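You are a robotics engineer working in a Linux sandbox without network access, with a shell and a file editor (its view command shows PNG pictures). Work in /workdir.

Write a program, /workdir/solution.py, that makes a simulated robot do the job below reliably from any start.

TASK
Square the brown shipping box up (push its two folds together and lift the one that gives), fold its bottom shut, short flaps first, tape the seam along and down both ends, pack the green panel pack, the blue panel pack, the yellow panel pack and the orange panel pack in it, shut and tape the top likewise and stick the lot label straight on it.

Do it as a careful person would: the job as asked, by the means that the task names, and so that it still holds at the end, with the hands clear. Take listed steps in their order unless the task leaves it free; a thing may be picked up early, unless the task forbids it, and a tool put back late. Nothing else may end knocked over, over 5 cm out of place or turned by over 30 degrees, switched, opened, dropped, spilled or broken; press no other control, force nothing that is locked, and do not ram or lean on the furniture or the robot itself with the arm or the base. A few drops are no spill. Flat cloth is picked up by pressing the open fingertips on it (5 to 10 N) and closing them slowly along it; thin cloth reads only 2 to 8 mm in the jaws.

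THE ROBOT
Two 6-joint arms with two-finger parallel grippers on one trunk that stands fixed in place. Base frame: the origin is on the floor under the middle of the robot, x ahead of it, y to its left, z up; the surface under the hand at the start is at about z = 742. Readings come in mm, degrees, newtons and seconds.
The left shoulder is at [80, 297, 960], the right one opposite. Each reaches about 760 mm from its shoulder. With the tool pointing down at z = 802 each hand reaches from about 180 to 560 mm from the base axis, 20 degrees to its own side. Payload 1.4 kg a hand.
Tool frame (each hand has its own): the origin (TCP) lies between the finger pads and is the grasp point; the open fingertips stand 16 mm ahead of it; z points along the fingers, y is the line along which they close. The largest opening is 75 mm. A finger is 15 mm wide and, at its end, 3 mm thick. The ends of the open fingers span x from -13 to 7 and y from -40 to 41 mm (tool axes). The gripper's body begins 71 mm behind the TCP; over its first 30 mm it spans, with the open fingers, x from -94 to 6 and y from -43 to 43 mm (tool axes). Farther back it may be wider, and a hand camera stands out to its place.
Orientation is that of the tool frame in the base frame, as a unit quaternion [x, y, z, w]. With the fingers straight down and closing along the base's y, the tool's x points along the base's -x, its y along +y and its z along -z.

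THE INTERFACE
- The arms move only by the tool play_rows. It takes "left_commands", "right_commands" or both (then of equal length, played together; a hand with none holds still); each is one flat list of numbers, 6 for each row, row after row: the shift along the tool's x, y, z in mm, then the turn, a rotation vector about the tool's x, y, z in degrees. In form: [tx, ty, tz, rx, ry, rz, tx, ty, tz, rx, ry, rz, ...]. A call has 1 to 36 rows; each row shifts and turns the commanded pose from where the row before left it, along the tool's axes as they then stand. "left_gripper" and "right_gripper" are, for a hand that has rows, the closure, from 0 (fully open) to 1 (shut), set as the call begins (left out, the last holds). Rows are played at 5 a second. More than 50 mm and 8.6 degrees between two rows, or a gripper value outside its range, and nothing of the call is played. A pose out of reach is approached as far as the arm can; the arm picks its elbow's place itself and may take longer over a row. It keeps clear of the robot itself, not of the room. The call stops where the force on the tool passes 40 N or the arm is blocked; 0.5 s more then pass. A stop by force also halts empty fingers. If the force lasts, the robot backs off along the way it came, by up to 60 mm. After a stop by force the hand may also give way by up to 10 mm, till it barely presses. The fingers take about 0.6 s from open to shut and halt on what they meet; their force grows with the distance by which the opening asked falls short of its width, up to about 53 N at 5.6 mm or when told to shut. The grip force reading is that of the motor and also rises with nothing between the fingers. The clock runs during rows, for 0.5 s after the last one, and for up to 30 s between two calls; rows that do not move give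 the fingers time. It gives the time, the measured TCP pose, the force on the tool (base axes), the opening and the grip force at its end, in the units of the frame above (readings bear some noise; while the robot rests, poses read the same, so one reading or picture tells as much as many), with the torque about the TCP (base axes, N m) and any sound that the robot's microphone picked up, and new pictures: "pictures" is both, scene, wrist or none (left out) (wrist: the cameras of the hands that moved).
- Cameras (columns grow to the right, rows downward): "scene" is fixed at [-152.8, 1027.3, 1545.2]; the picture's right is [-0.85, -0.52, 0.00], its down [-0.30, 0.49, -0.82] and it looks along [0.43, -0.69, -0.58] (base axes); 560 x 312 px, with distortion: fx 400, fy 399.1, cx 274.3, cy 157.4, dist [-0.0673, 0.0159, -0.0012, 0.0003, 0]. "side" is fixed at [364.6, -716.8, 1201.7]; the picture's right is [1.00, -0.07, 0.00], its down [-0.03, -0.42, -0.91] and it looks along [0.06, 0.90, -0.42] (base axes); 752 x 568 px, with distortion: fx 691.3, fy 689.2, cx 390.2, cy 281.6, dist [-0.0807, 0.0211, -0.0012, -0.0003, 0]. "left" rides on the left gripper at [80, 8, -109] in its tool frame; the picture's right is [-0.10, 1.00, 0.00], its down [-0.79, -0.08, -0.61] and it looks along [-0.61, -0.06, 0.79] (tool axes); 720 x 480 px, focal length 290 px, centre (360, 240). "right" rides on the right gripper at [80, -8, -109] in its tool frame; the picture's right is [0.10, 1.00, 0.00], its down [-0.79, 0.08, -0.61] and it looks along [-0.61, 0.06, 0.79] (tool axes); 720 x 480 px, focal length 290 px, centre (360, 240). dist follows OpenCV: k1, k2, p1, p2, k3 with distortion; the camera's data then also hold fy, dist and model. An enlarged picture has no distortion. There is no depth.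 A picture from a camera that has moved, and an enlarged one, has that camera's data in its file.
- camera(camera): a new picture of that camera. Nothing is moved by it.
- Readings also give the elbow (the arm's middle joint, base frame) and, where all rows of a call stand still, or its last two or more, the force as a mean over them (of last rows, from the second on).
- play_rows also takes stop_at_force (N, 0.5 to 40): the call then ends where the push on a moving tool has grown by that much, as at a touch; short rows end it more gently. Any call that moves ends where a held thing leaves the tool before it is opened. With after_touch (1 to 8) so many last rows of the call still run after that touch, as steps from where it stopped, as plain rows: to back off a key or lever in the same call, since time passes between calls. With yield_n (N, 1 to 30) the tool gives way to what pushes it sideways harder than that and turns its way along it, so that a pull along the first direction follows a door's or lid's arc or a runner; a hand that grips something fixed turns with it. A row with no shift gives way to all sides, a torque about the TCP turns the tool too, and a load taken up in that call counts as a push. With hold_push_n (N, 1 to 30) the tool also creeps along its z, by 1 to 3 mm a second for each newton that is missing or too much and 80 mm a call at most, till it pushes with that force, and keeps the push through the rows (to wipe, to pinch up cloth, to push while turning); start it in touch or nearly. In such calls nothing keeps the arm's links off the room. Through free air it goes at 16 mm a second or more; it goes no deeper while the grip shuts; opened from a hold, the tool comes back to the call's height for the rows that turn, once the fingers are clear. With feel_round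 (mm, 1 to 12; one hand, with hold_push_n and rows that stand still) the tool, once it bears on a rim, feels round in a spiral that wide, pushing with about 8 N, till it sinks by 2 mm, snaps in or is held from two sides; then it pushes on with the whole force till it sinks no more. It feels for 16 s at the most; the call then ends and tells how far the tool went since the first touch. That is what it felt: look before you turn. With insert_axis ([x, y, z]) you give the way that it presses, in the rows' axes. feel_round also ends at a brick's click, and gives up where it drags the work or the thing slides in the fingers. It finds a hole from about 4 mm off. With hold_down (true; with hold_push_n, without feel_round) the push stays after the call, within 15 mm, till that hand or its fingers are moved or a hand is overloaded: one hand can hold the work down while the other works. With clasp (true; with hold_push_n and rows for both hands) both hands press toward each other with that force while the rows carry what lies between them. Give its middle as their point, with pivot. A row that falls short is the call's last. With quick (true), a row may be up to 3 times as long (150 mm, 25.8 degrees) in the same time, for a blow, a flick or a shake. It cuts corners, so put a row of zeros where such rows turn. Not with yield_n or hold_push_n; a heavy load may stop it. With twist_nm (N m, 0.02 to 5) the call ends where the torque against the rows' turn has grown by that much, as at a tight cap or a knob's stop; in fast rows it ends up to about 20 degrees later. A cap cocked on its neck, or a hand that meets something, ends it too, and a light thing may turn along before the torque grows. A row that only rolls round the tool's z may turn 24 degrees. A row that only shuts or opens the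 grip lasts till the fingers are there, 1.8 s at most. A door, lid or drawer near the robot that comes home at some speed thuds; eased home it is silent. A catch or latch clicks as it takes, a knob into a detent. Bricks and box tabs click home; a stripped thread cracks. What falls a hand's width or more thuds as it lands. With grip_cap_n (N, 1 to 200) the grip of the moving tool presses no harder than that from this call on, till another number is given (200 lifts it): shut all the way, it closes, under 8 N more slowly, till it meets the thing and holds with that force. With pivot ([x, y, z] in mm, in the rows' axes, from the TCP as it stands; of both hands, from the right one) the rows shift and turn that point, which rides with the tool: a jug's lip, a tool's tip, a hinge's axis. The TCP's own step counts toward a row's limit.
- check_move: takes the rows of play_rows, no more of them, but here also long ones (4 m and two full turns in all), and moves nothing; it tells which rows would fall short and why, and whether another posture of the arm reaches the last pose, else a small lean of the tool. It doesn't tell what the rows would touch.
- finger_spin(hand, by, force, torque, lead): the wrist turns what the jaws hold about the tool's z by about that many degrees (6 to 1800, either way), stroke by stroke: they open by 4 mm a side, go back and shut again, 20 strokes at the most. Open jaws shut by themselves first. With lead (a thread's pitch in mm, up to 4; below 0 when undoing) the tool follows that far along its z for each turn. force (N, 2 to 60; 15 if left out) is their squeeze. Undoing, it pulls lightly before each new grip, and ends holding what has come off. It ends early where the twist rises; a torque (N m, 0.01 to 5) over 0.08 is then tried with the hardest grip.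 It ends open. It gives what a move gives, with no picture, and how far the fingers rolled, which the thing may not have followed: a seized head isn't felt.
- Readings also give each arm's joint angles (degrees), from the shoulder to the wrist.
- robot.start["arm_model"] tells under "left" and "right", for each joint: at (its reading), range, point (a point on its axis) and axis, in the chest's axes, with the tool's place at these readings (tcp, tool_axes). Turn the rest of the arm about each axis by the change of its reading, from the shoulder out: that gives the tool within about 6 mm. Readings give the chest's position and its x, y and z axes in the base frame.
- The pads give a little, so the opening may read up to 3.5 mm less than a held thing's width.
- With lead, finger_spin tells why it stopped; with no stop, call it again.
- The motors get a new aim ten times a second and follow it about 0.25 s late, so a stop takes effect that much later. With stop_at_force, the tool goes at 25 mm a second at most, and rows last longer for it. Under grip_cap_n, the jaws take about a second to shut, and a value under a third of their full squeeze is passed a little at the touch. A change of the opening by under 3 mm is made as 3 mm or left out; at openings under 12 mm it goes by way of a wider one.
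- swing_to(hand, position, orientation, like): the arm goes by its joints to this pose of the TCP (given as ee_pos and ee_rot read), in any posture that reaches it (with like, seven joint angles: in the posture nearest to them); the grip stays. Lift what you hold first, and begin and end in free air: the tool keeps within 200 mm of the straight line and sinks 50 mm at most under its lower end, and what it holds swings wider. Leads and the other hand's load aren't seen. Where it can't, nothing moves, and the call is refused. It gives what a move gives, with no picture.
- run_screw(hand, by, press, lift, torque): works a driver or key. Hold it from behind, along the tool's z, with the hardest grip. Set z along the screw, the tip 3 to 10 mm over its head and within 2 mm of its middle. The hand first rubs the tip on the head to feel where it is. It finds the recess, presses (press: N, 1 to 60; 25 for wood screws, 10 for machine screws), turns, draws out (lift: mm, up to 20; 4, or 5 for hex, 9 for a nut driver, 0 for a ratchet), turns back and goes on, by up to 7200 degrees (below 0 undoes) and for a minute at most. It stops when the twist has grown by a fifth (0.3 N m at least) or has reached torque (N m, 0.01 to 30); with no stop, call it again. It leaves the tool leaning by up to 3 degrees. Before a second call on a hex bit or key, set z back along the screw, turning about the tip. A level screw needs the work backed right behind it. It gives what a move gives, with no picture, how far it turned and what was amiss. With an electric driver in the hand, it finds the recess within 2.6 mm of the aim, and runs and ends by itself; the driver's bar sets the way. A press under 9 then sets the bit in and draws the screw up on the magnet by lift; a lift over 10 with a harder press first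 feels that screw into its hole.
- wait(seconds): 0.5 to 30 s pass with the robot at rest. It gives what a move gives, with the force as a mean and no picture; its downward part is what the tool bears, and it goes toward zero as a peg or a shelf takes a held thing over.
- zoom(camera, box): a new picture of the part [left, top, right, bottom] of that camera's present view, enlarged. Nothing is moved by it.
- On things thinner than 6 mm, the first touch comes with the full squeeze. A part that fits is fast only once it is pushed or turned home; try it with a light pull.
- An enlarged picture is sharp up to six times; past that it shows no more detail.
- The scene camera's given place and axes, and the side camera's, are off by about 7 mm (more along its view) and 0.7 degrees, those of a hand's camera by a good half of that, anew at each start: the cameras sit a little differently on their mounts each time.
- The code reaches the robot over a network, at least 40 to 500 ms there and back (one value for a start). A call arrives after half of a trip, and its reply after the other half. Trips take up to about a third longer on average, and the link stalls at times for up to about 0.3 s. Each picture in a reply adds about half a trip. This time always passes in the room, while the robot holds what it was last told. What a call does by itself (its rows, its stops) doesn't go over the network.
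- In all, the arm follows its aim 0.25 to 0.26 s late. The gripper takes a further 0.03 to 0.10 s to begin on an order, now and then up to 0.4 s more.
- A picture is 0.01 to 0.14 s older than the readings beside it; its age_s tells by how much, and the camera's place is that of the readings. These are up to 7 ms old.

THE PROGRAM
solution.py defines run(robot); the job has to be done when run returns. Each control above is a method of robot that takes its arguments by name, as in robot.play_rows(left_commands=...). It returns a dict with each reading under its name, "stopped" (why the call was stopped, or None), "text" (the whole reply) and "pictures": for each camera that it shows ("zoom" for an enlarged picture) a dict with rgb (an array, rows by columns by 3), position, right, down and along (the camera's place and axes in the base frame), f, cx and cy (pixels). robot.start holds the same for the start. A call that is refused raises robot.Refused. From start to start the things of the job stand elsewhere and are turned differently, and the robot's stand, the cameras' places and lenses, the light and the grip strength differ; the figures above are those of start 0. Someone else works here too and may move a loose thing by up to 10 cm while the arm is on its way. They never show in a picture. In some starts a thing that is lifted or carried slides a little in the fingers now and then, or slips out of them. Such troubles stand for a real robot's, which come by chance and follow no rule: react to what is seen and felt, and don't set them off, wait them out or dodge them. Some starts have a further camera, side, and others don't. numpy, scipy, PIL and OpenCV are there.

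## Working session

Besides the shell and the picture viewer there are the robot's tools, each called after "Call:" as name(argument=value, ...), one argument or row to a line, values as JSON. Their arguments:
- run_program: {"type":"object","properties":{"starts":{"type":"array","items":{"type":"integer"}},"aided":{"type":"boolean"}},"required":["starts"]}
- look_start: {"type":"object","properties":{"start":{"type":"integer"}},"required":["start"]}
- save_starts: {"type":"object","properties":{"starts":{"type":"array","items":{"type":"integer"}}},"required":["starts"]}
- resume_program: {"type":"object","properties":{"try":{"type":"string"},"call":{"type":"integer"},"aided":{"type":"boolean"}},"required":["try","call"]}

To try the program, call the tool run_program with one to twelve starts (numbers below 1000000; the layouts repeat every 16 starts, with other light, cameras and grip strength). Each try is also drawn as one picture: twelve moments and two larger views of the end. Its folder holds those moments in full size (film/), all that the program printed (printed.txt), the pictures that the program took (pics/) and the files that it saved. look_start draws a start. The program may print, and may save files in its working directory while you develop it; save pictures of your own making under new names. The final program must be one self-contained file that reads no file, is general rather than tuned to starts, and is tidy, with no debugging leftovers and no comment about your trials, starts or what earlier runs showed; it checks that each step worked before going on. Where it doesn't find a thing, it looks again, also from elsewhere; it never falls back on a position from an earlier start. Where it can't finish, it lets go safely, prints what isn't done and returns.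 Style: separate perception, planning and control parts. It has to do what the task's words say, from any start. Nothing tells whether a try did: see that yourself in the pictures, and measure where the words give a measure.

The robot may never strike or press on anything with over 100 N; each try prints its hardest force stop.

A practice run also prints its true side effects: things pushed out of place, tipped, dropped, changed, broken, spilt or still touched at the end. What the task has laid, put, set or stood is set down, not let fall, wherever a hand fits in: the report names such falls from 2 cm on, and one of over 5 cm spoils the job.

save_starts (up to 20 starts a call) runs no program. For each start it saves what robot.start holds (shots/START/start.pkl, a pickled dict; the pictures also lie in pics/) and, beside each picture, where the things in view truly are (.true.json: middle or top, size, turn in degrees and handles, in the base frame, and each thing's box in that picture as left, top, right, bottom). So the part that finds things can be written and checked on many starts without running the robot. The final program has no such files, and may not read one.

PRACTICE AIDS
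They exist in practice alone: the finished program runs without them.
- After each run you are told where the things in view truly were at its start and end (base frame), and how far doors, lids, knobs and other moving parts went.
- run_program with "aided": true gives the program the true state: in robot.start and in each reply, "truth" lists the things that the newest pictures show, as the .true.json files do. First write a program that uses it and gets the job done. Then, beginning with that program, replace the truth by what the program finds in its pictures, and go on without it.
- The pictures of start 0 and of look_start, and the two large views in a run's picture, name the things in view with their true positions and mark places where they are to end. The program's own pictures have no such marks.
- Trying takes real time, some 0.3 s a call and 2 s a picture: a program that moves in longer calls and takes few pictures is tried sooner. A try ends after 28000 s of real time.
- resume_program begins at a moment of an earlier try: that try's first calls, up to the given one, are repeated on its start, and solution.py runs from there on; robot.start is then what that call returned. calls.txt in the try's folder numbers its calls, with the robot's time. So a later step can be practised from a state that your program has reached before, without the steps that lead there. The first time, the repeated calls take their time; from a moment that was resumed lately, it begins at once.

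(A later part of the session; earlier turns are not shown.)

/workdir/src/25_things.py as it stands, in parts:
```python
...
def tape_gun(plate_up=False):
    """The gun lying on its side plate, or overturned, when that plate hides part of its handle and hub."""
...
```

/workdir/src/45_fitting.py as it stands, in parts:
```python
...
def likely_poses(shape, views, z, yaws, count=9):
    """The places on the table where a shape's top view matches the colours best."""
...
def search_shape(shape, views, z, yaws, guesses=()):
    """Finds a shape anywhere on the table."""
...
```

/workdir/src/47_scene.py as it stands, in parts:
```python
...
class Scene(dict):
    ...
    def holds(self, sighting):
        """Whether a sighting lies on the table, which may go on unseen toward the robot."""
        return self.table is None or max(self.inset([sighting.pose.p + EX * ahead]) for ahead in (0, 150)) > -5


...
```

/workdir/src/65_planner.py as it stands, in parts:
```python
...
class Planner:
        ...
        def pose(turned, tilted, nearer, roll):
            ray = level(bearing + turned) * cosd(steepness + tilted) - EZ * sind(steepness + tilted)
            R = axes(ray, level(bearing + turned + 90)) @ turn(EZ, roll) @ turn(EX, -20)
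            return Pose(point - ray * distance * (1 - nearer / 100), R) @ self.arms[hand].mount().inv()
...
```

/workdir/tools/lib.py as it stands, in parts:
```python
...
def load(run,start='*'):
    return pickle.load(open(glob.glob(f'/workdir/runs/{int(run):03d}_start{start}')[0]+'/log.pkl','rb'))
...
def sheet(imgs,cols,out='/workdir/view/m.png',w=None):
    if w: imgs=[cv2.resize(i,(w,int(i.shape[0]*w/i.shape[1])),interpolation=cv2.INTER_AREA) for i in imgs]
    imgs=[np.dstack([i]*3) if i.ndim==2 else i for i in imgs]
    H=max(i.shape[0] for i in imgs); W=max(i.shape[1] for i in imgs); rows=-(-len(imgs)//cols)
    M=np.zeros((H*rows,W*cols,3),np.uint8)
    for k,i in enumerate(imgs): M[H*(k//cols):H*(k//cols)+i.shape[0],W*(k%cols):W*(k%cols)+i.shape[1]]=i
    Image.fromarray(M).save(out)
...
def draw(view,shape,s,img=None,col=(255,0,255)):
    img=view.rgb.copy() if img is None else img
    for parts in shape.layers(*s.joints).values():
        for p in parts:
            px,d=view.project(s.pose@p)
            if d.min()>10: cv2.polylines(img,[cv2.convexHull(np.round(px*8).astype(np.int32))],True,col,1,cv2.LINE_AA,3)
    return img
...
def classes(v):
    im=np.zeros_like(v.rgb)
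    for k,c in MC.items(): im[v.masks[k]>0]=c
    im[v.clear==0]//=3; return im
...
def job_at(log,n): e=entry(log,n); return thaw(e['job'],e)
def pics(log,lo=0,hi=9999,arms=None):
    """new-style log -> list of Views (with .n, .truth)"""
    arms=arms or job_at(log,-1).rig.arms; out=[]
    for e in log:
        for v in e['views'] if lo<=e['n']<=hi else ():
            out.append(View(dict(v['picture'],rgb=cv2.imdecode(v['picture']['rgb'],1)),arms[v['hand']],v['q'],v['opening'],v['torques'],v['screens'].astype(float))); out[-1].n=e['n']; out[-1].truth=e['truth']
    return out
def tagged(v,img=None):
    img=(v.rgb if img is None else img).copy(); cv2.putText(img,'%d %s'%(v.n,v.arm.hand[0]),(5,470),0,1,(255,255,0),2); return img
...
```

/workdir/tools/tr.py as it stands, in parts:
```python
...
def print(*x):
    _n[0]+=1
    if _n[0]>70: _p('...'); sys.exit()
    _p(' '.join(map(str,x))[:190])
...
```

```bash
cd /workdir && cat src/90_job.py
```

```text
# ======================================================================================
# Control: the job
# ======================================================================================


class Job(Worker):
    """The steps of the job; each one looks before it acts and checks what it has done."""

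    def __init__(self, robot):
        super().__init__(robot)
        self.spot = self.room = self.gun_home = self.label_place = None
        self.packed, self.tape_unchecked = [], False

    def steps(self):
        return [('look the table over', self.survey), ('square the box up', self.square), ('stand it bottom up', self.stand_up),
                ('fold the bottom shut', self.fold_bottom), ('tape the bottom', partial(self.tape, self.fold_bottom)),
                ('turn the box upright', self.flip),
                *[('pack the %s panel pack' % colour, partial(self.pack, colour)) for colour in PACK_COLOURS],
                ('fold the top shut', self.fold_top), ('tape the top', partial(self.tape, self.fold_top)),
                ('put the tape gun back', self.return_gun),
                ('lay the lot label on', self.lay_label), ('press it down', self.press_label), ('take the hands clear', self.finish)]

    # ---- getting ready

    def calibrate(self):
        """Measures both arms' errors by viewing the still scene from many postures; gives the scene's points."""
        rig, postures = self.rig, np.array(CALIBRATION_POSTURES, float)
        for hand in sorted(HANDS, key=lambda hand: -SIDE[hand] * rig.tool(hand).p[1]):
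            rig.arms[hand].errors[:] = 0
            rig.travel(hand, rig.arms[hand].forward(postures[0]), self.scene.blocks(), WIDEST)
        views = []
        for posture in postures:
            rig.sweep({hand: [posture] for hand in HANDS})
            views += rig.look(*HANDS)
        points, sound = calibrate_arms(rig.arms, views)
        if not sound:
            raise Setback('the arms could not be calibrated')
        return points

    def survey(self):
        self.scene.fixed = FURNITURE + [find_card(self.calibrate()), NOT_YET_SEEN[1]]
        views = self.look_around()
        for name in self.scene:
            self.note(name, views)
        error = height_error(self.scene, views)
        for arm in self.rig.arms.values():
            arm.errors[8] -= error
        for view in views:
            view.place()
        for name in self.scene:
            self.find(name, views)
        self.scene.fixed, self.scene.table = self.scene.fixed[:-1], find_table(views)
        self.spot, self.room = self.plan.work_spot()
        self.gun_home = self.scene['tape gun'].pose

    def hand_for(self, colour):
        return 'left' if self.locate(colour).pose.p[1] > self.spot.p[1] else 'right'

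    def take_pack(self, hand, colour, tilts):
        self.take(hand, colour, lambda thing: need(*self.plan.pack_grip(thing, hand, tilts), 'grip the %s' % title(colour), -10))

    def free_pack(self, hand, colour):
        """Pushes a pack away from whatever keeps the fingers from closing round it."""
        goal, motion = self.plan.freeing(self.scene[colour], hand)
        self.go(hand, motion.steps[0], 0)
        self.rig.move(hand, *motion.steps[1:], step=8)
        self.scene[colour].pose = goal
        self.face(hand, goal.p, heading(outward(hand, goal.p)), 230, 62)
        self.find(colour, self.rig.look(hand))

    def move_pack(self, colour, room):
        """Sets a pack down out of the way, where it is easy to pick up."""
        hand = self.hand_for(colour)
        if self.plan.pack_grip(self.scene[colour], hand, ANY_TILT)[1] < -8:
            self.free_pack(hand, colour)
        self.take_pack(hand, colour, ANY_TILT)
        load = self.rig.loads[hand]
        grips = [load.grip, Pose(load.grip.p, axes(-EZ, load.grip.R[:, 0] * EX))]
        self.set_down(hand, self.plan.parking(load.thing, hand, grips, room, range(0, 360, 45)))

    def make_room(self, room):
        for name in self.plan.in_the_way(room):
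            self.persist(self.turn_gun if name == 'tape gun' else partial(self.move_pack, name), np.vstack([room, self.room]))

    # ---- squaring the box up

    def square(self):
        """Opens the flat box and works its corners till they stay square."""
        box = self.see_box(sleeve(self.scene['box'].joints[0]))
        for height in (-1, -2.3, .2, -1.6, -.4, -3, -1, -2, 0):
            box, shift = self.lay_sleeve_out(box)
            if box.joints[0] < 5:
                self.part_folds(box.pose, height)
                box = self.see_box(sleeve(12))
            else:
                self.raise_fold(box.pose, box.joints[0], shift)
                box = self.see_box(sleeve(88), box.pose @ Pose(EX * shift))
            if box.joints[0] > 82:
                return
        raise Failure('the box does not open')

    def lay_sleeve_out(self, box):
        """Draws the flat box to where both hands reach its folds, and clears the room round it."""
        for may_drag in (True, True, False):
            goal, shift, room = self.plan.squaring_plan(box.pose, self.spot, may_drag and box.joints[0] < 5)
            self.make_room(room)
            if goal is box.pose:
                return box, shift
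            self.perform([Motion(hand, dragging_path(box.pose, goal, hand)) for hand in HANDS], 7)
            box = self.see_box(pose=goal)

    def part_folds(self, flat, height):
        """Pushes the folds together, harder and harder, and lifts the right one; that takes a push right on its crease."""
        rig = self.rig
        for hand, step in fold_pinch(flat, 2, 0, 12).items():
            self.go(hand, step.moved(EZ * 30), 0)
        self.confirm_box()
        height += self.feel_height(flat)

        def pinch(*how):
            left, right = fold_pinch(flat, *how).values()
            return {'left': [left], 'right': [right.moved(EZ * height)]}

        def closing():
            return sum(rig.overshoot(hand) for hand in HANDS)
        rig.follow(pinch(2, 0, 12), step=7)
        rig.settle('right', .7)
        for force in (1, 5):
            rig.follow(pinch(2, force), step=4)
        slack = closing()
        for force in (8, 11, 14, 17, 20) if slack < 18 else ():
            rig.follow(pinch(30, force), step=4)
            if closing() > np.clip(slack, -4, 8) - 7:
                rig.follow(together([fold_raising(flat, angle, fold_lift) for angle in (50, 62)]), step=7)
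                break
        rig.follow(together([fold_pinch(flat, 30, 2), fold_pinch(flat, 12, 0, 12)]), step=8)
        rig.follow({hand: [rig.target(hand).moved(EZ * 40)] for hand in HANDS})

    def feel_height(self, flat):
        """How much higher than expected the right fingertip finds the flat box's top."""
        rig = self.rig
        top = [fold_lift(flat @ Pose((-165, 0, 4.5 + above)), 2, -EZ * force) for above, force in ((20, 0), (0, 0), (0, 4))]
        rig.move('right', top[0])
        rig.move('right', *top[1:], step=6, rest=1)
        error = np.clip(-rig.overshoot('right'), -6, 6)
        rig.move('right', top[0], fold_pinch(flat, 2, 0, 12)['right'].moved(EZ * 25))
        return error

    def raise_fold(self, flat, angle, shift):
        """Raises the right fold and bends the corners past square, so that they spring back to it."""
        strokes = squaring_strokes(flat, shift, angle)
        for hand, opening in zip(HANDS, (0, HOOK_OPENING)):
            self.go(hand, strokes['ready'][hand][0], opening)
        self.confirm_box()
        for name, stroke in strokes.items():
            self.rig.follow(stroke, step=14 if name == 'leave' else 8, rest=4 * (name == 'bend'))
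            if name == 'shift' and not self.finish_shift(stroke):
                self.rig.follow({hand: (strokes['ready'][hand] + strokes['raise'][hand])[::-1] for hand in HANDS}, step=8)
                break

    def finish_shift(self, stroke):
        """Repeats the shift with the left fingertip higher if that is caught, as on the mat's edge; tells whether it got there."""
        rig, (left, right) = self.rig, stroke.values()
        for lift in (15, 24):
            if rig.overshoot('left') < -20:
                rig.follow({'left': left[:1] + [step.moved(EZ * lift) for step in left], 'right': right[:1] + right}, step=8)
        return rig.overshoot('left') > -25

    def stand_up(self):
        tube = self.see_box()
        if self.plan.both(self.plan.roll, tube.pose, self.spot, *MOVABLE)[1] < -8:
            goal = self.plan.rolling_start(tube.pose, self.spot)
            self.move_box(self.plan.align, goal, 'turn the sleeve')
            self.see_box(pose=goal)
        self.move_box(self.plan.roll, self.spot, 'stand the box up')
        standing = standing_box(UPTURNED_RIM, spread=6, variants=[partial(sleeve, 88)])
        if self.see_box(standing, at_height(self.spot, UPTURNED_RIM)) is not standing:
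            raise Setback('the box has not stood up')
        self.scene.put(standing_box(UPTURNED_RIM), standing.pose)

    def move_box(self, way, goal, what):
        motions = need(*self.plan.both(way, self.scene['box'].pose, goal, *MOVABLE), what, -8)
        self.make_room(np.vstack([self.plan.swept(motions), self.room]))
        self.perform(motions)

    def turn_box(self, yaw, tolerance):
        """Turns the standing box on the spot with a fingertip at each of two opposite corners."""
        for _ in range(ATTEMPTS):
            box = self.scene['box'].pose
            if abs(wrap(yaw - box.yaw)) < tolerance:
                return
            across = level((yaw + box.yaw) / 2 + 90)
            goal = flat_pose(box.p + across * np.clip((self.spot.p - box.p) @ across, -15, 15), yaw)
            motions, score = self.plan.both(self.plan.spin, box, goal)
            if score < 8:
                motions, score = max((motions, score), self.plan.both(self.plan.spin, box, flat_pose(box.p, yaw), ends=True),
                                     key=lambda plan: plan[1])
            self.perform(need(motions, score, 'turn the box'))
            self.see_box(pose=goal)

    def slide_box_back(self):
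        self.turn_box(facing_robot(*self.scene['box'].pose.p[:2]).yaw, 8)
        self.move_box(self.plan.shove, self.spot, 'slide the box back')
        return self.see_box(pose=at_height(self.spot, self.scene['box'].z))

    def box_on_spot(self):
        """Looks at the standing box, and slides it back to the work spot if it has strayed."""
        box = self.see_box()
        return self.slide_box_back() if at_height(self.spot, box.z).gap(box.pose)[0] > 45 else box

    def flip(self):
        self.turn_box(facing_robot(*self.see_box().pose.p[:2]).yaw, 4)
        if self.plan.both(self.plan.flip, self.scene['box'].pose, self.spot, *MOVABLE)[1] < 0:
            self.slide_box_back()
        self.move_box(self.plan.flip, self.spot, 'turn the box over')
        box = self.see_box(standing_box(UPRIGHT_RIM), at_height(self.spot, UPRIGHT_RIM)).pose
        if shows_taped_top(self.rig.look(*HANDS), at_height(box, UPTURNED_RIM)):
            self.scene.put(standing_box(UPTURNED_RIM, 90, 90), at_height(box, UPTURNED_RIM))
            raise Setback('the box has not turned over')

    # ---- folding flaps

    def crease(self, box, hands, start):
        """Bends short flaps from this angle far down into the box, so that they spring back to about level."""
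        rig = self.rig
        rig.follow({hand: [short_flap(box, hand, a, force=4.5) for a in [*range(start, 161, 10), 166]] for hand in hands}, step=10, rest=3)
        rig.follow({hand: [short_flap(box, hand, a) for a in range(156, 55, -10)]
                    + [short_flap(box, hand, 55, 60), short_flap(box, hand, 10, 100)] for hand in hands}, step=14)

    def fold_long(self, box, hands):
        """Folds long flaps down, the near one ahead, pressing as hard as each crease asks; tells whether they went."""
        rig, at = self.rig, partial(long_flap, box.pose)
        angles = {hand: long_flap_angles(box)[hand] for hand in hands}
        before = {hand: max(angle - 18, -10) for hand, angle in angles.items()}
        forces = dict.fromkeys(hands, 5.5)
        for hand in hands:
            self.go(hand, at(hand, before[hand], 0, 95), FLAP_OPENING[hand])
        rig.follow({hand: [at(hand, before[hand])] for hand in hands}, step=10)
        for _ in range(20):
            limits = {'left': angles.get('right', 90) / 1.3 if angles.get('right', 90) < 80 else 90, 'right': angles.get('left', 90) * 1.3}
            aims = {hand: min(angles[hand] + 13, limits[hand] + 13, 90) for hand in hands}
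            rig.follow({hand: [at(hand, aims[hand], forces[hand])] for hand in hands}, step=8)
            for hand in hands:
                lag = -rig.overshoot(hand)
                angles[hand], forces[hand] = aims[hand] - lag, forces[hand] + lag / 7
            if max(angles[hand] - aims[hand] for hand in hands) > 30 or max(forces.values()) > 13:
                break
            if min(angles.values()) > 75:
                rig.follow({hand: [at(hand, 90, forces[hand] + 1)] for hand in hands}, step=8, rest=2)
                return True
        rig.follow({hand: [at(hand, min(aims[hand], 45), radius=80), at(hand, 0, radius=110)] for hand in hands}, step=12)
        return False

    def let_flaps_go(self, box):
        self.rig.follow({hand: [long_flap(box, hand, a, max(0, a - 48) / 7) for a in range(90, 29, -10)]
                         + [long_flap(box, hand, 30, 0, 95, 70)] for hand in HANDS}, step=10)
        if self.see_box(standing_box(box.p[2], 80, 48)).joints[3:].min() < 35:
            raise Setback('a long flap has not stayed folded')

    def start_short_flaps(self, box):
        """Bends both short flaps in far enough that they stay between the long ones and brace the open box."""
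        at = partial(short_flap_start, box)
        for hand in HANDS:
            self.go(hand, at(hand, -12, 0, 100), PAD_OPENING)
        self.confirm_box()
        self.rig.follow({hand: [at(hand, a, np.clip(a / 5, 0, 3.3)) for a in range(-12, 70, 9)]
                         + [at(hand, 50), at(hand, 20), at(hand, 10, 0, 95)] for hand in HANDS}, step=8)

    def fold_bottom(self):
        box = self.box_on_spot()
        if not any(long_flap_angles(box).values()):
            if box.joints[1:3].min() < 25:
                self.start_short_flaps(box.pose)
            for hand in HANDS:
                self.go(hand, short_flap(box.pose, hand, 10, 100), 0)
            self.rig.follow({hand: [short_flap(box.pose, hand, 25)] for hand in HANDS}, step=14)
            self.crease(box.pose, HANDS, 60)
            box = self.see_box(standing_box(UPTURNED_RIM, 85, 0))
        if not self.fold_long(box, HANDS):
            raise Setback('the long flaps are blocked')
        self.let_flaps_go(box.pose)

    def fold_top(self):
        """The packs leave room to crease the right short flap only; the left one is held down till a long flap covers it."""
        rig, box = self.rig, self.box_on_spot()
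        at = {'left': partial(short_flap, box.pose, 'left', aside=28), 'right': partial(short_flap, box.pose, 'right')}
        short_first = not any(long_flap_angles(box).values())
        if short_first:
            for hand in HANDS:
                self.go(hand, at[hand](-30, 55), 0)
            self.confirm_box()
            rig.follow({hand: [at[hand](a, force=np.clip(a / 5, 0, 4.5)) for a in range(-10, 91, 10)] for hand in HANDS}, step=10)
            rig.move('left', at['left'](96, 40, 5, 19), at['left'](96, 40, 14, 19), step=8)
            self.crease(box.pose, ['right'], 100)
            rig.move('left', at['left'](96, 40, 0, 25), at['left'](96, 60, 0, 30), at['left'](96, 60, 19, 30), step=8)
        if not self.fold_long(box, ['right']):
            raise Setback('the near flap is blocked')
        rig.move('right', *[long_flap(box.pose, 'right', 90, force, 38, 17) for force in (8, 19)], step=8)
        if short_first:
            rig.move('left', at['left'](90, 60, 0, 30), at['left'](60, 80, 0, 30), at['left'](10, 110), step=12)
        if not self.fold_long(box, ['left']):
            raise Setback('the far flap is blocked')
        self.let_flaps_go(box.pose)

    # ---- packing

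    def pack(self, colour):
        x, y, layer = PACK_SLOTS[len(self.packed)]
        slot = x, y, MAT_Z + 2 * BOARD + (self.packed[-2].size[2] if layer else 0)
        if self.scene[colour].pose or not self.lies_in_box(colour, slot):
            if not self.lies_in_box(colour, slot, self.put_in(colour, slot)):
                raise Setback('the %s is not seen in the box' % title(colour))
        self.packed.append(self.scene.pop(colour))

    def lies_in_box(self, colour, slot, views=()):
        """Whether these views, or else a look straight down, show a pack in the box."""
        box, top = self.scene['box'].pose, slot[2] + self.scene[colour].size[2]
        if not shows_pack(views, colour, box, top):
            self.face('right', box.p, box.yaw + 150, 270, 78)
            views = self.rig.look('right')
        return shows_pack(views, colour, box, top)

    def put_in(self, colour, slot):
        """Sets a pack down in its slot; gives a view of it from above."""
        rig, hand = self.rig, self.hand_for(colour)
        if self.plan.pack_grip(self.scene[colour], hand, UPRIGHT)[1] < 0:
            self.move_pack(colour, self.room)
        self.take_pack(hand, colour, UPRIGHT)
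        box = self.see_box().pose

        def way_in():
            self.check_load(hand)
            return need(*self.plan.packing(box, hand, rig.loads[hand], slot), 'reach into the box').steps
        entry, *inside = way_in()
        self.go(hand, entry, then=inside)
        *way, low, standing = way_in()
        rig.move(hand, *way, step=12)
        rig.settle(hand)
        rig.move(hand, low, step=9)
        rig.move(hand, standing, step=4)
        if rig.tool(hand).p[2] - standing.pose.p[2] > 15:
            rig.move(hand, *way[::-1], step=12)
            raise Setback('the %s does not go down' % title(colour))
        self.release(hand, rig.opening(hand) + 9)
        rig.move(hand, *way[::-1], step=15)
        return rig.look(hand)

    # ---- taping

    def fetch_gun(self):
        """Draws a gun that lies too far out, or leans on something, to a better place in a loose grip."""
        tool = self.take('right', 'tape gun', lambda gun: need(*self.plan.fetching_grip(gun), 'fetch the tape gun'), LOOSE_GRIP)
        load = self.rig.loads['right']
        load.centre, shift = 0 * EZ, self.plan.fetching(load.thing, tool)
        self.rig.move('right', withdrawn(tool, 30).moved(shift), tool.moved(shift), step=8)
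        self.let_lie('right', tape_gun(overturned(load.thing)), load.thing.source.moved(shift))

    def lay_gun_flat(self, gun):
        """Tips a gun that stands on its roll over, or else draws it away from what it leans on."""
        motion, score = self.plan.toppling(gun)
        if gun.joints[0] < STANDING_SLOPE - 3 or score < -5:
            self.fetch_gun()
        else:
            self.go('right', motion.steps[0], 0)
            self.rig.move('right', *motion.steps[1:], step=8)
            self.scene.put(tape_gun(), None)

    def lift_gun(self, *places):
        """Takes the gun in a grip that can lay it at these places."""
        if self.plan.carry_grip(self.locate('tape gun'))[1] < -8:
            self.fetch_gun()
        self.take('right', 'tape gun', lambda gun: need(*self.plan.carry_grip(gun, *places), 'grip the tape gun', -8))
        load = self.rig.loads['right']
        camera_over_tail = load.grip.R[0, 0] < 0
        return self.check_gun() if camera_over_tail else load

    def turn_gun(self, room):
        """Lays the gun out of the way, turned so that the wrist can take it in its working grip, or else put it right side up."""
        load = self.lift_gun()
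        grips, bearings = ([TAIL_GRIP, *righting_path()], (120, 135, 150)) if overturned(load.thing) else ([WORK_GRIP], (76, 90, 104))
        self.set_down('right', self.plan.parking(load.thing, 'right', [load.grip, *grips], room, (*bearings, *np.negative(bearings))))

    def upright_gun(self):
        """Finds the gun; after a fall it is laid flat, and if the plate is then up, swung over by its tail in a loose grip."""
        if propped(self.locate('tape gun')):
            self.lay_gun_flat(self.scene['tape gun'])
        if overturned(self.locate('tape gun')):
            self.turn_gun(self.room)
            self.take('right', 'tape gun', lambda gun: TAIL_GRIP, LOOSE_GRIP)
            load = self.rig.loads['right']
            load.centre, path = 0 * EZ, [load.thing.source @ pose for pose in righting_path()]
            self.rig.move('right', *path, step=12)
            self.let_lie('right', tape_gun(), at_height(path[-1] @ Pose(R=turn(EZ, 180)) @ TAIL_GRIP.inv(), GUN_Z))
        if overturned(self.scene['tape gun']) or propped(self.scene['tape gun']):
            raise Setback('the tape gun does not lie on its plate')
        return self.scene['tape gun']

    def tape(self, fold_again):
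        if not self.tape_unchecked:
            if self.box_on_spot().joints[3:].min() < 30:
                self.turn_box(self.spot.yaw, 8)
                fold_again()
            self.turn_box(TAPING_YAW, 7)
            gun = self.take_gun_to_work()
            self.lay_tape(self.see_box().pose)
            self.tape_unchecked = True
            self.set_down('right', gun.source)
        self.locate('tape gun')
        holds, self.tape_unchecked = self.tape_holds(), False
        if not holds:
            raise Setback('the tape does not run all along the seam and down both ends')

    def tape_holds(self):
        yaw = self.scene['box'].pose.yaw
        views = self.watch_box((yaw - 10, yaw + 140))
        box = self.find('box', views)
        self.face('right', box.pose @ (HALF_LENGTH, 0, -28), box.pose.yaw + 160, 230, 40)
        return box.joints[3:].min() > 78 and not (tape_contrasts(box.pose, views + self.rig.look('right')) < TAPE_CONTRAST).any()

    def take_gun_to_work(self):
        gun = self.upright_gun()
        if self.plan.gripping(gun, gun.pose, 'right', WORK_GRIP) < 3:
            self.persist(self.turn_gun, self.room)
            self.upright_gun()
        self.take('right', 'tape gun', lambda gun: WORK_GRIP)
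        self.rig.shift('right', EZ * (GUN_LIFT - 55), step=15)
        return self.check_gun().thing

    def check_gun(self):
        if not self.check_load('right'):
            raise Setback('the tape gun has slid in the fingers')
        return self.rig.loads['right']

    def lay_tape(self, box):
        """Rolls tape up the right end, along the seam and down the left end, while the left hand holds the flaps and the box."""
        rig = self.rig
        steady = need(*self.plan.steadying(box, rig.loads['right']), 'hold the box for taping').steps
        self.go('right', taping_strokes(box, rig.loads['right'].grip)['ready'][0])
        self.check_gun()
        self.go('left', seam_hold(box, 80), WIDEST)
        rig.move('left', seam_hold(box, 45), seam_hold(box, 30, 11), seam_hold(box, 0, 11), step=8, rest=2)
        self.scene.put(standing_box(box.p[2], 90, 90, 10), box)
        strokes = taping_strokes(box, self.check_gun().grip)
        self.roll_on(strokes['up'])
        self.roll_on(strokes['over'])
        rig.move('left', seam_hold(box), seam_hold(box, 30), step=12)
        self.go('left', steady[0], 0)
        rig.move('left', *steady[1:], step=8)
        rig.move('right', *strokes['along'], step=8)
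        self.roll_on(strokes['down'] + strokes['cut'])
        rig.move('left', *steady[1::-1], step=12)
        rig.travel('left', self.rest_pose('left'), self.scene.blocks())
        rig.move('right', *strokes['off'], step=14)

    def roll_on(self, stroke):
        """Presses the roller on where the stroke begins to press, and shifts the rest to where the surface is felt to be."""
        rig = self.rig
        pressed = next(k for k, step in enumerate(stroke) if step.push.any()) + 2
        rig.move('right', *stroke[:pressed], step=8)
        beyond = rig.overshoot('right')
        if beyond > 20:
            raise Setback('the roller finds nothing to press on')
        felt = unit(stroke[pressed].push) * np.clip(beyond, -5, 8)
        rig.move('right', *[step.moved(felt) for step in stroke[pressed:]], step=8)

    def return_gun(self):
        gun = self.upright_gun()
        if moved_much(self.gun_home, gun.pose, 15, 8):
            if self.plan.carry_grip(gun, self.gun_home)[1] < -8:
                self.turn_gun(self.room)
            self.lift_gun(self.gun_home)
            if moved_much(self.gun_home, self.set_down('right', self.gun_home).pose, 25, 12):
                raise Setback('the tape gun does not lie where it lay')

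    # ---- labelling

    def lay_label(self):
        if self.label_place:
            return
        rig, box = self.rig, self.see_box().pose
        if not rig.loads['left']:
            self.peel_label(box)
        for _ in range(2):
            place, pitch = need(*self.plan.label_place(box, rig.loads['left'].grip), 'lay the label on')
            over, *lowering = label_lowering(place, pitch)
            self.square_label(over)
        self.hand_label_over(place, [pose @ rig.loads['left'].grip for pose in lowering])

    def peel_label(self, box):
        rig, where = self.rig, self.scene['lot label'].pose.p
        self.face('left', where, heading(outward('left', where)), 230, 62)
        label = self.find('lot label', rig.look('left'))
        bearing, way, tilt = need(*self.plan.label_pinch(label, box), 'take the label')
        ready, pinch, *off = peeling_path(label.pose, label_grip(bearing, way, tilt))
        self.go('left', ready, LABEL_OPENING)
        rig.settle('left')
        rig.move('left', pinch, step=8)
        rig.settle('left')
        rig.grip('left', 0)
        rig.move('left', *off, step=6)
        rig.loads['left'] = Load(label, label_grip(bearing, way))

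    def square_label(self, over):
        """Brings the label to this pose over its place, as the right camera sees it from above."""
        rig, label, grip = self.rig, self.scene['lot label'], self.rig.loads['left'].grip
        self.go('left', over @ grip)
        self.face('right', over.p, over.yaw - 130, 220, 72)
        twist = label_twist(label, rig.look('right'), rig.tool('left') @ grip.inv())
        rig.loads['left'] = twist and Load(label, twist.inv() @ grip)
        if not twist:
            raise Setback('the label is not in the fingers')
        rig.move('left', over @ rig.loads['left'].grip, step=8)
        rig.settle('left')

    def hand_label_over(self, place, lowering):
        """Lays the label down, and lets go of it while a right fingertip holds it on the box."""
        rig = self.rig
        rig.move('left', *lowering, step=5)
        rig.loads['left'], self.label_place = None, place
        try:
            dab = label_dab(place, self.come_to_dab(), 25)
            rig.move('right', *dab[1:4], step=8)
        finally:
            rig.grip('left', 8)
        near, *farther = label_leaving(lowering[-1])
        rig.move('left', near, step=4)
        rig.move('left', *farther, step=10)
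        rig.move('right', *dab[4:], step=8)

    def come_to_dab(self):
        R = need(*self.plan.dabbing(self.label_place, self.rig.spheres('left')), 'press the label on', -15)
        self.go('right', label_dab(self.label_place, R, 25)[0], 0)
        return R

    def press_label(self):
        self.go('left', self.rest_pose('left'))
        R = self.come_to_dab()
        self.rig.move('right', *[step for y in (25, 0, -30) for step in label_dab(self.label_place, R, y)], step=8)
        views = self.watch_box()
        stuck = fit_shape(self.scene['lot label'].shape, views, self.label_place)
        if not stuck.sound() or abs(wrap(stuck.pose.yaw - self.find('box', views).pose.yaw, 90)) > 8:
            raise Failure('the label does not lie straight on the box')

    def finish(self):
        for hand in HANDS:
            self.go(hand, self.rest_pose(hand))

    def give_up(self):
        """Sets down what the hands hold and takes them out of the way."""
        self.recover()
        if self.rig.loads['left']:
            self.go('left', (self.scene['lot label'].pose @ self.rig.loads['left'].grip).moved(EZ * 15))
            self.release('left', LABEL_OPENING)
        self.finish()


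def run(robot):
    job = Job(robot)
    steps = job.steps()
    try:
        while steps:
            job.persist(steps[0][1])
            steps.pop(0)
    except Failure as failure:
        print('Stopped because %s. Not done: %s.' % (failure, '; '.join(name for name, _ in steps)))
        try:
            job.persist(job.give_up)
        except Failure as failure:
            print('The hands could not be cleared because %s.' % failure)
```

```bash
cd /workdir && cat tools/lib.py | head -90; cat src/30_view.py
```

```text
# offline helpers: exec the src modules, load logs, build Views
import glob,pickle,sys,os,json,time
for _f in sorted(glob.glob('/workdir/src/*.py')): exec(compile(open(_f).read(),_f,'exec'))
np.set_printoptions(precision=1, suppress=True, linewidth=200)
from PIL import Image
def load(run,start='*'):
    return pickle.load(open(glob.glob(f'/workdir/runs/{int(run):03d}_start{start}')[0]+'/log.pkl','rb'))
def arms_of(errors):
    arms={h:Arm(h) for h in HANDS}
    for h in HANDS: arms[h].errors=np.array(errors[h],float)
    return arms
def views_of(log,arms=None):
    """{call: View} for hand pictures and their zooms"""
    arms=arms or arms_of(log[-1]['errors']); out={}; last=None
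    for k,e in enumerate(log):
        if 'left_joint angles' in e: last=e
        elif last is None: last=e['read']
        for c,p in (e.get('pictures') or {}).items():
            h=c if c in HANDS else None
            if c=='zoom':
                h=[h for h in HANDS if np.linalg.norm(np.array(p['position'])-last[h+'_ee_pos'])<150]; h=h[0] if h else None
            if h: out[(e.get('n',k),c)]=View(p,arms[h],np.array(last[h+'_joint angles'])[[0,1,3,4,5,6]],last[h+'_width'])
    for a in arms.values():
        g=[v.rgb[400:450,200:500].mean((0,1)) for (n,c),v in out.items() if v.arm is a and c!='zoom']
        if g: a.grey=np.mean(g,0)
    return out
def ortho(view,frame,xr,yr,res=.5):
    xs=np.arange(*xr,res); ys=np.arange(yr[1],yr[0],-res); X,Y=np.meshgrid(xs,ys)
    px,d=view.project(frame@np.stack([X,Y,0*X],-1)); px[d<5]=-10
    return cv2.remap(view.rgb,px.astype(np.float32),None,cv2.INTER_LINEAR)
def grid(img,xr,yr,res=.5,step=20):
    img=img.copy()
    for x in range(int(np.ceil(xr[0]/step))*step,int(xr[1]),step):
        c=int((x-xr[0])/res); img[::3,c]=(0,255,255); cv2.putText(img,str(x),(c+1,10),0,.33,(255,255,0))
    for y in range(int(np.ceil(yr[0]/step))*step,int(yr[1]),step):
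        r=int((yr[1]-y)/res)-1; img[r,::3]=(0,255,255); cv2.putText(img,str(y),(0,r-1),0,.33,(255,255,0))
    return img
def sheet(imgs,cols,out='/workdir/view/m.png',w=None):
    if w: imgs=[cv2.resize(i,(w,int(i.shape[0]*w/i.shape[1])),interpolation=cv2.INTER_AREA) for i in imgs]
    imgs=[np.dstack([i]*3) if i.ndim==2 else i for i in imgs]
    H=max(i.shape[0] for i in imgs); W=max(i.shape[1] for i in imgs); rows=-(-len(imgs)//cols)
    M=np.zeros((H*rows,W*cols,3),np.uint8)
    for k,i in enumerate(imgs): M[H*(k//cols):H*(k//cols)+i.shape[0],W*(k%cols):W*(k%cols)+i.shape[1]]=i
    Image.fromarray(M).save(out)
def triangulate(pairs):
    A=np.zeros((3,3)); b=np.zeros(3)
    for v,px in pairs:
        d=v.rays(px); P=np.eye(3)-np.outer(d,d); A+=P; b+=P@v.pose.p
    p=np.linalg.solve(A,b); return p,[round(float(np.linalg.norm(v.project(p)[0]-px)),1) for v,px in pairs]
def draw(view,shape,s,img=None,col=(255,0,255)):
    img=view.rgb.copy() if img is None else img
    for parts in shape.layers(*s.joints).values():
        for p in parts:
            px,d=view.project(s.pose@p)
            if d.min()>10: cv2.polylines(img,[cv2.convexHull(np.round(px*8).astype(np.int32))],True,col,1,cv2.LINE_AA,3)
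    return img
MC=dict(table=(0,70,40),neutral=(110,110,110),green=(0,255,0),card=(200,160,110),red=(255,0,0),orange=(255,128,0),yellow=(255,255,0),blue=(0,80,255),white=(255,255,255))
def classes(v):
    im=np.zeros_like(v.rgb)
    for k,c in MC.items(): im[v.masks[k]>0]=c
    im[v.clear==0]//=3; return im
import io,zlib
class Spy: pass
def thaw(b,reading=None):
    class U(pickle.Unpickler):
        def persistent_load(s,n): return reading if n=='<reading>' else None if n[0]=='<' else globals()[n]
    return U(io.BytesIO(zlib.decompress(b))).load()
def entry(log,n): return [e for e in log if e['n']==n][0] if n>=0 else log[n]
def job_at(log,n): e=entry(log,n); return thaw(e['job'],e)
def pics(log,lo=0,hi=9999,arms=None):
    """new-style log -> list of Views (with .n, .truth)"""
    arms=arms or job_at(log,-1).rig.arms; out=[]
    for e in log:
        for v in e['views'] if lo<=e['n']<=hi else ():
            out.append(View(dict(v['picture'],rgb=cv2.imdecode(v['picture']['rgb'],1)),arms[v['hand']],v['q'],v['opening'],v['torques'],v['screens'].astype(float))); out[-1].n=e['n']; out[-1].truth=e['truth']
    return out
def tagged(v,img=None):
    img=(v.rgb if img is None else img).copy(); cv2.putText(img,'%d %s'%(v.n,v.arm.hand[0]),(5,470),0,1,(255,255,0),2); return img
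Shape.covers=()
# ======================================================================================
# Perception: pictures
# ======================================================================================

HIDDEN_BY = {'card': ('red', 'orange', 'yellow', 'blue'), 'red behind roll': ('orange', 'card'),
             **dict.fromkeys((*PACK_COLOURS, 'label on green', 'neutral'), ('card',))}


def labels_on(ground, neutral, light):
    """The narrow, mostly neutral patches that lie amid a ground colour and are lighter than it."""
    narrow = cv2.morphologyEx(np.uint8(~ground), cv2.MORPH_TOPHAT, np.ones((55, 55)))
    count, patches = cv2.connectedComponents(cv2.morphologyEx(narrow, cv2.MORPH_OPEN, np.ones((3, 3))), connectivity=4)
    rims = cv2.dilate(patches.astype(np.uint16), np.ones((5, 5))) * (patches == 0)

    def mean(image, areas):
        return np.bincount(areas.ravel(), image.ravel(), count) / np.maximum(np.bincount(areas.ravel(), None, count), 1)
    fitting = (mean(neutral, patches) > .6) & (mean(ground, rims) > .68) & (mean(light, patches) > mean(light, rims) + .17)
    return fitting[patches] & (patches > 0)


class View:
    """A hand camera's picture, placed where that camera truly was; `screens` are spheres that may hide the scene."""

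    def __init__(self, picture, arm, q, opening, torques, screens):
        self.rgb, self.arm, self.q, self.opening, self.torques = picture['rgb'], arm, q, opening, torques
        self.f, self.centre = picture['f'], vec(picture['cx'], picture['cy']) - .5
        self.read = Pose(picture['position'], axes(picture['along'], picture['right']))
        self.screens, self.outlines = screens, {}
        self.place()

    def place(self):
        """Applies the arm's present calibration."""
        self.tool = self.arm.correction(self.q, self.torques) @ self.read @ CAMERA_MOUNT[self.arm.hand].inv()
        self.pose = self.tool @ self.arm.mount()

    def project(self, points):
        """Pixels and depths of points."""
        d = (np.asarray(points, float) - self.pose.p) @ self.pose.R
        return self.centre + self.f * d[..., :2] / np.maximum(d[..., 2:], 1), d[..., 2]

    def rays(self, pixels):
        xy = (np.asarray(pixels, float) - self.centre) / self.f
        d = np.concatenate([xy, np.ones_like(xy[..., :1])], -1) @ self.pose.R.T
        return d / np.linalg.norm(d, axis=-1, keepdims=True)

    def sample(self, image, points):
        """An image's values at the places where these points show; 0 outside the picture."""
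        pixels, depths = self.project(points)
        return map_coordinates(image, np.moveaxis(pixels, -1, 0)[::-1], np.float32, order=1) * (depths > 20)

    def blank(self, mask, parts):
        """Takes these convex parts out of a mask."""
        for part in parts:
            cv2.fillConvexPoly(mask, cv2.convexHull(np.clip(self.project(part)[0], -9000, 9000).astype(np.int32)), 0)
        return mask

    @cached_property
    def clear(self):
        """Mask of the pixels that the robot itself does not cover."""
        finger = np.array([(11, -2, 19), (11, 7, 19), (-14, -2, 19), (-14, 7, 19),
                           (-94, -2, -66), (9, -2, -66), (9, 26, -66), (-94, 26, -66)]) + EY * self.opening / 2
        hand = [self.tool @ part for part in (finger, finger * (1, -1, 1), cuboid((106, 104, 65), (-43, 0, -92.5)))]
        mask = self.blank(np.ones(self.rgb.shape[:2], np.uint8), hand)
        offsets = self.screens[:, :3] - self.pose.p
        tangents = np.sqrt(np.maximum((offsets ** 2).sum(1) - (self.screens[:, 3] + 8) ** 2, 0))
        pixels = np.dstack(np.meshgrid(np.arange(3, mask.shape[1], 6), np.arange(3, mask.shape[0], 6)))
        return mask * cv2.resize((self.rays(pixels) @ offsets.T < tangents).all(2).astype(np.uint8), mask.shape[::-1])

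    @cached_property
    def tints(self):
        """Logarithms of red over green, of green over blue, and of green over the gripper's grey."""
        light = np.log(cv2.GaussianBlur(self.rgb, (3, 3), .6) / self.arm.grey + .07).astype(np.float32)
        return light[..., 0] - light[..., 1], light[..., 1] - light[..., 2], light[..., 1]

    @cached_property
    def masks(self):
        """The pixels of each colour."""
        a, b, light = self.tints
        table = (a < -.22) & (b > -.02) & (b < .4)
        neutral = (np.abs(a) < .14) & (np.abs(b) < .15)
        masks = {'table': table, 'neutral': neutral, 'white': neutral & (light >= 1.05),
                 'label on green': labels_on(table, neutral, light),
                 'green': table & (light > np.median(light[table]) + .17) if table.any() else table,
                 'card': (a > .07) & (a < .34) & (b > .17) & (b < .56), 'red': (a > .27) & (b < np.minimum(a - .18, .4)),
                 'orange': (a > .28) & (a < .85) & (b >= .5), 'deep orange': (a > .43) & (a < .85) & (b >= .5),
                 'yellow': (a > -.2) & (a <= .28) & (b >= .56), 'blue': (a < -.3) & (b < -.17)}
        masks = {name: mask.astype(np.uint8) for name, mask in {**masks, 'red behind roll': masks['red']}.items()}
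        for name in ('card', 'neutral'):
            masks[name] = cv2.morphologyEx(masks[name], cv2.MORPH_CLOSE, np.ones((3, 3)))
        labels = cv2.morphologyEx(masks['white'], cv2.MORPH_CLOSE, np.ones((3, 3)))
        cv2.drawContours(masks['white'], cv2.findContours(labels, cv2.RETR_EXTERNAL, cv2.CHAIN_APPROX_NONE)[0], -1, 1, -1)
        return {name: cv2.medianBlur(mask, 3) for name, mask in masks.items()}

    def known(self, colour):
        """Mask of the pixels that tell whether a thing of this colour is there, and not behind another."""
        hidden = sum((self.masks[name] for name in HIDDEN_BY.get(colour, ())), np.zeros_like(self.clear))
        return self.clear * (cv2.dilate(cv2.erode(hidden, np.ones((3, 3))), np.ones((7, 7))) == 0)

    def outline(self, colour):
        """Each pixel's distance outside this colour's outline, and the mask of the pixels that count."""
        if colour not in self.outlines:
            mask, known = self.masks[colour], self.known(colour)
            outside, inside = (np.minimum(cv2.distanceTransform(1 - side * known, cv2.DIST_L2, 5), 500) for side in (mask, 1 - mask))
            distance = cv2.GaussianBlur(outside - inside + mask - np.float32(.5), (3, 3), .8)
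            self.outlines[colour] = distance, cv2.erode(known, np.ones((7, 7)), borderValue=0)
        return self.outlines[colour]
```

```bash
cd /workdir && cat > /tmp/a.py <<'E'
exec(open('tools/lib.py').read())
log=load(116)
job=job_at(log,629)
for lo,hi in ((606,629),(630,653),(654,677),(780,803),(880,903)):
    vs=pics(log,lo,hi)
    t=[v.truth for v in vs][-1]
    g=t['red tape gun'] if isinstance(t,dict) else t
    print(lo,len(vs),g)
    form=tape_gun(True)
    s=search_shape(form.shape,vs,form.z,form.yaws)
    print('search',s.pose.p,s.pose.yaw,s.share,s.length,s.doubt, job.scene.holds(s))
    for p in likely_poses(form.shape,vs,form.z,form.yaws)[:4]: print('  likely',p.p,p.yaw)
    if lo==606:
        sheet([tagged(v,draw(v,form.shape,s)) for v in vs if v.arm.hand=='right']+[classes(v) for v in vs if v.arm.hand=='right'],4,w=480)
E
python3 /tmp/a.py
```

```text
606 8 {'name': 'red tape gun', 'centre': [543.0, -305.0, 767.0], 'size': [307.0, 125.0, 58.0], 'yaw': -133.0, 'tilt': 175, 'foot_top_z': [726.0, 809.0], 'handles': [[620.0, -249.0, 761.0]]}
search [ 601.9 -256.8  760.5] -123.82978696694832 0.6418983450512109 289.0883311004765 1.6173646442931322 True
  likely [ 608. -216.  761.] 54.0
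  likely [ 584. -244.  761.] -131.99999999999997
  likely [ 500. -328.  761.] -102.00000000000003
  likely [ 516. -296.  761.] 66.0
630 8 {'name': 'red tape gun', 'centre': [546.0, -309.0, 768.0], 'size': [307.0, 125.0, 58.0], 'yaw': -139.0, 'tilt': 175, 'foot_top_z': [726.0, 809.0], 'handles': [[628.0, -260.0, 761.0]]}
search [ 610.1 -267.5  760.8] -134.09257410252405 0.7306964081297267 504.1091064748118 1.1602806262256558 True
  likely [ 620. -244.  761.] 42.0
  likely [ 592. -260.  761.] -138.00000000000003
  likely [ 500. -328.  761.] -114.0
  likely [ 504. -300.  761.] 18.0
654 8 {'name': 'red tape gun', 'centre': [549.0, -312.0, 767.0], 'size': [307.0, 125.0, 58.0], 'yaw': -144.0, 'tilt': 174, 'foot_top_z': [725.0, 810.0], 'handles': [[635.0, -272.0, 761.0]]}
search [ 628.9 -269.6  761.1] -139.45331379168354 0.7076680125727534 741.5469580857463 1.1292734008991894 True
  likely [ 632. -256.  761.] 42.0
  likely [ 600. -268.  761.] -162.00000000000003
  likely [ 484. -308.  761.] -167.99999999999997
  likely [ 512. -300.  761.] 42.0
780 8 {'name': 'red tape gun', 'centre': [558.0, -336.0, 767.0], 'size': [307.0, 125.0, 58.0], 'yaw': -172.0, 'tilt': 175, 'foot_top_z': [726.0, 809.0], 'handles': [[653.0, -339.0, 761.0]]}
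search [ 647.1 -330.4  760.9] -158.91934540369127 0.67043473463239 383.5451980606863 2.8081951520526522 True
  likely [ 656. -304.  761.] 29.999999999999996
  likely [ 628. -300.  761.] 180.0
  likely [ 600. -308.  761.] 168.0
  likely [ 528. -300.  761.] 180.0
880 8 {'name': 'red tape gun', 'centre': [557.0, -356.0, 767.0], 'size': [307.0, 125.0, 58.0], 'yaw': 165.0, 'tilt': 175, 'foot_top_z': [726.0, 809.0], 'handles': [[643.0, -397.0, 761.0]]}
search [ 638.8 -393.7  763. ] 167.98209373155157 0.6928676393131566 601.4760517157904 1.1882087541560975 True
  likely [ 640. -392.  761.] 162.0
  likely [ 668. -396.  761.] -12.000000000000032
  likely [ 548. -308.  761.] -18.000000000000014
  likely [ 516. -308.  761.] 168.0
```

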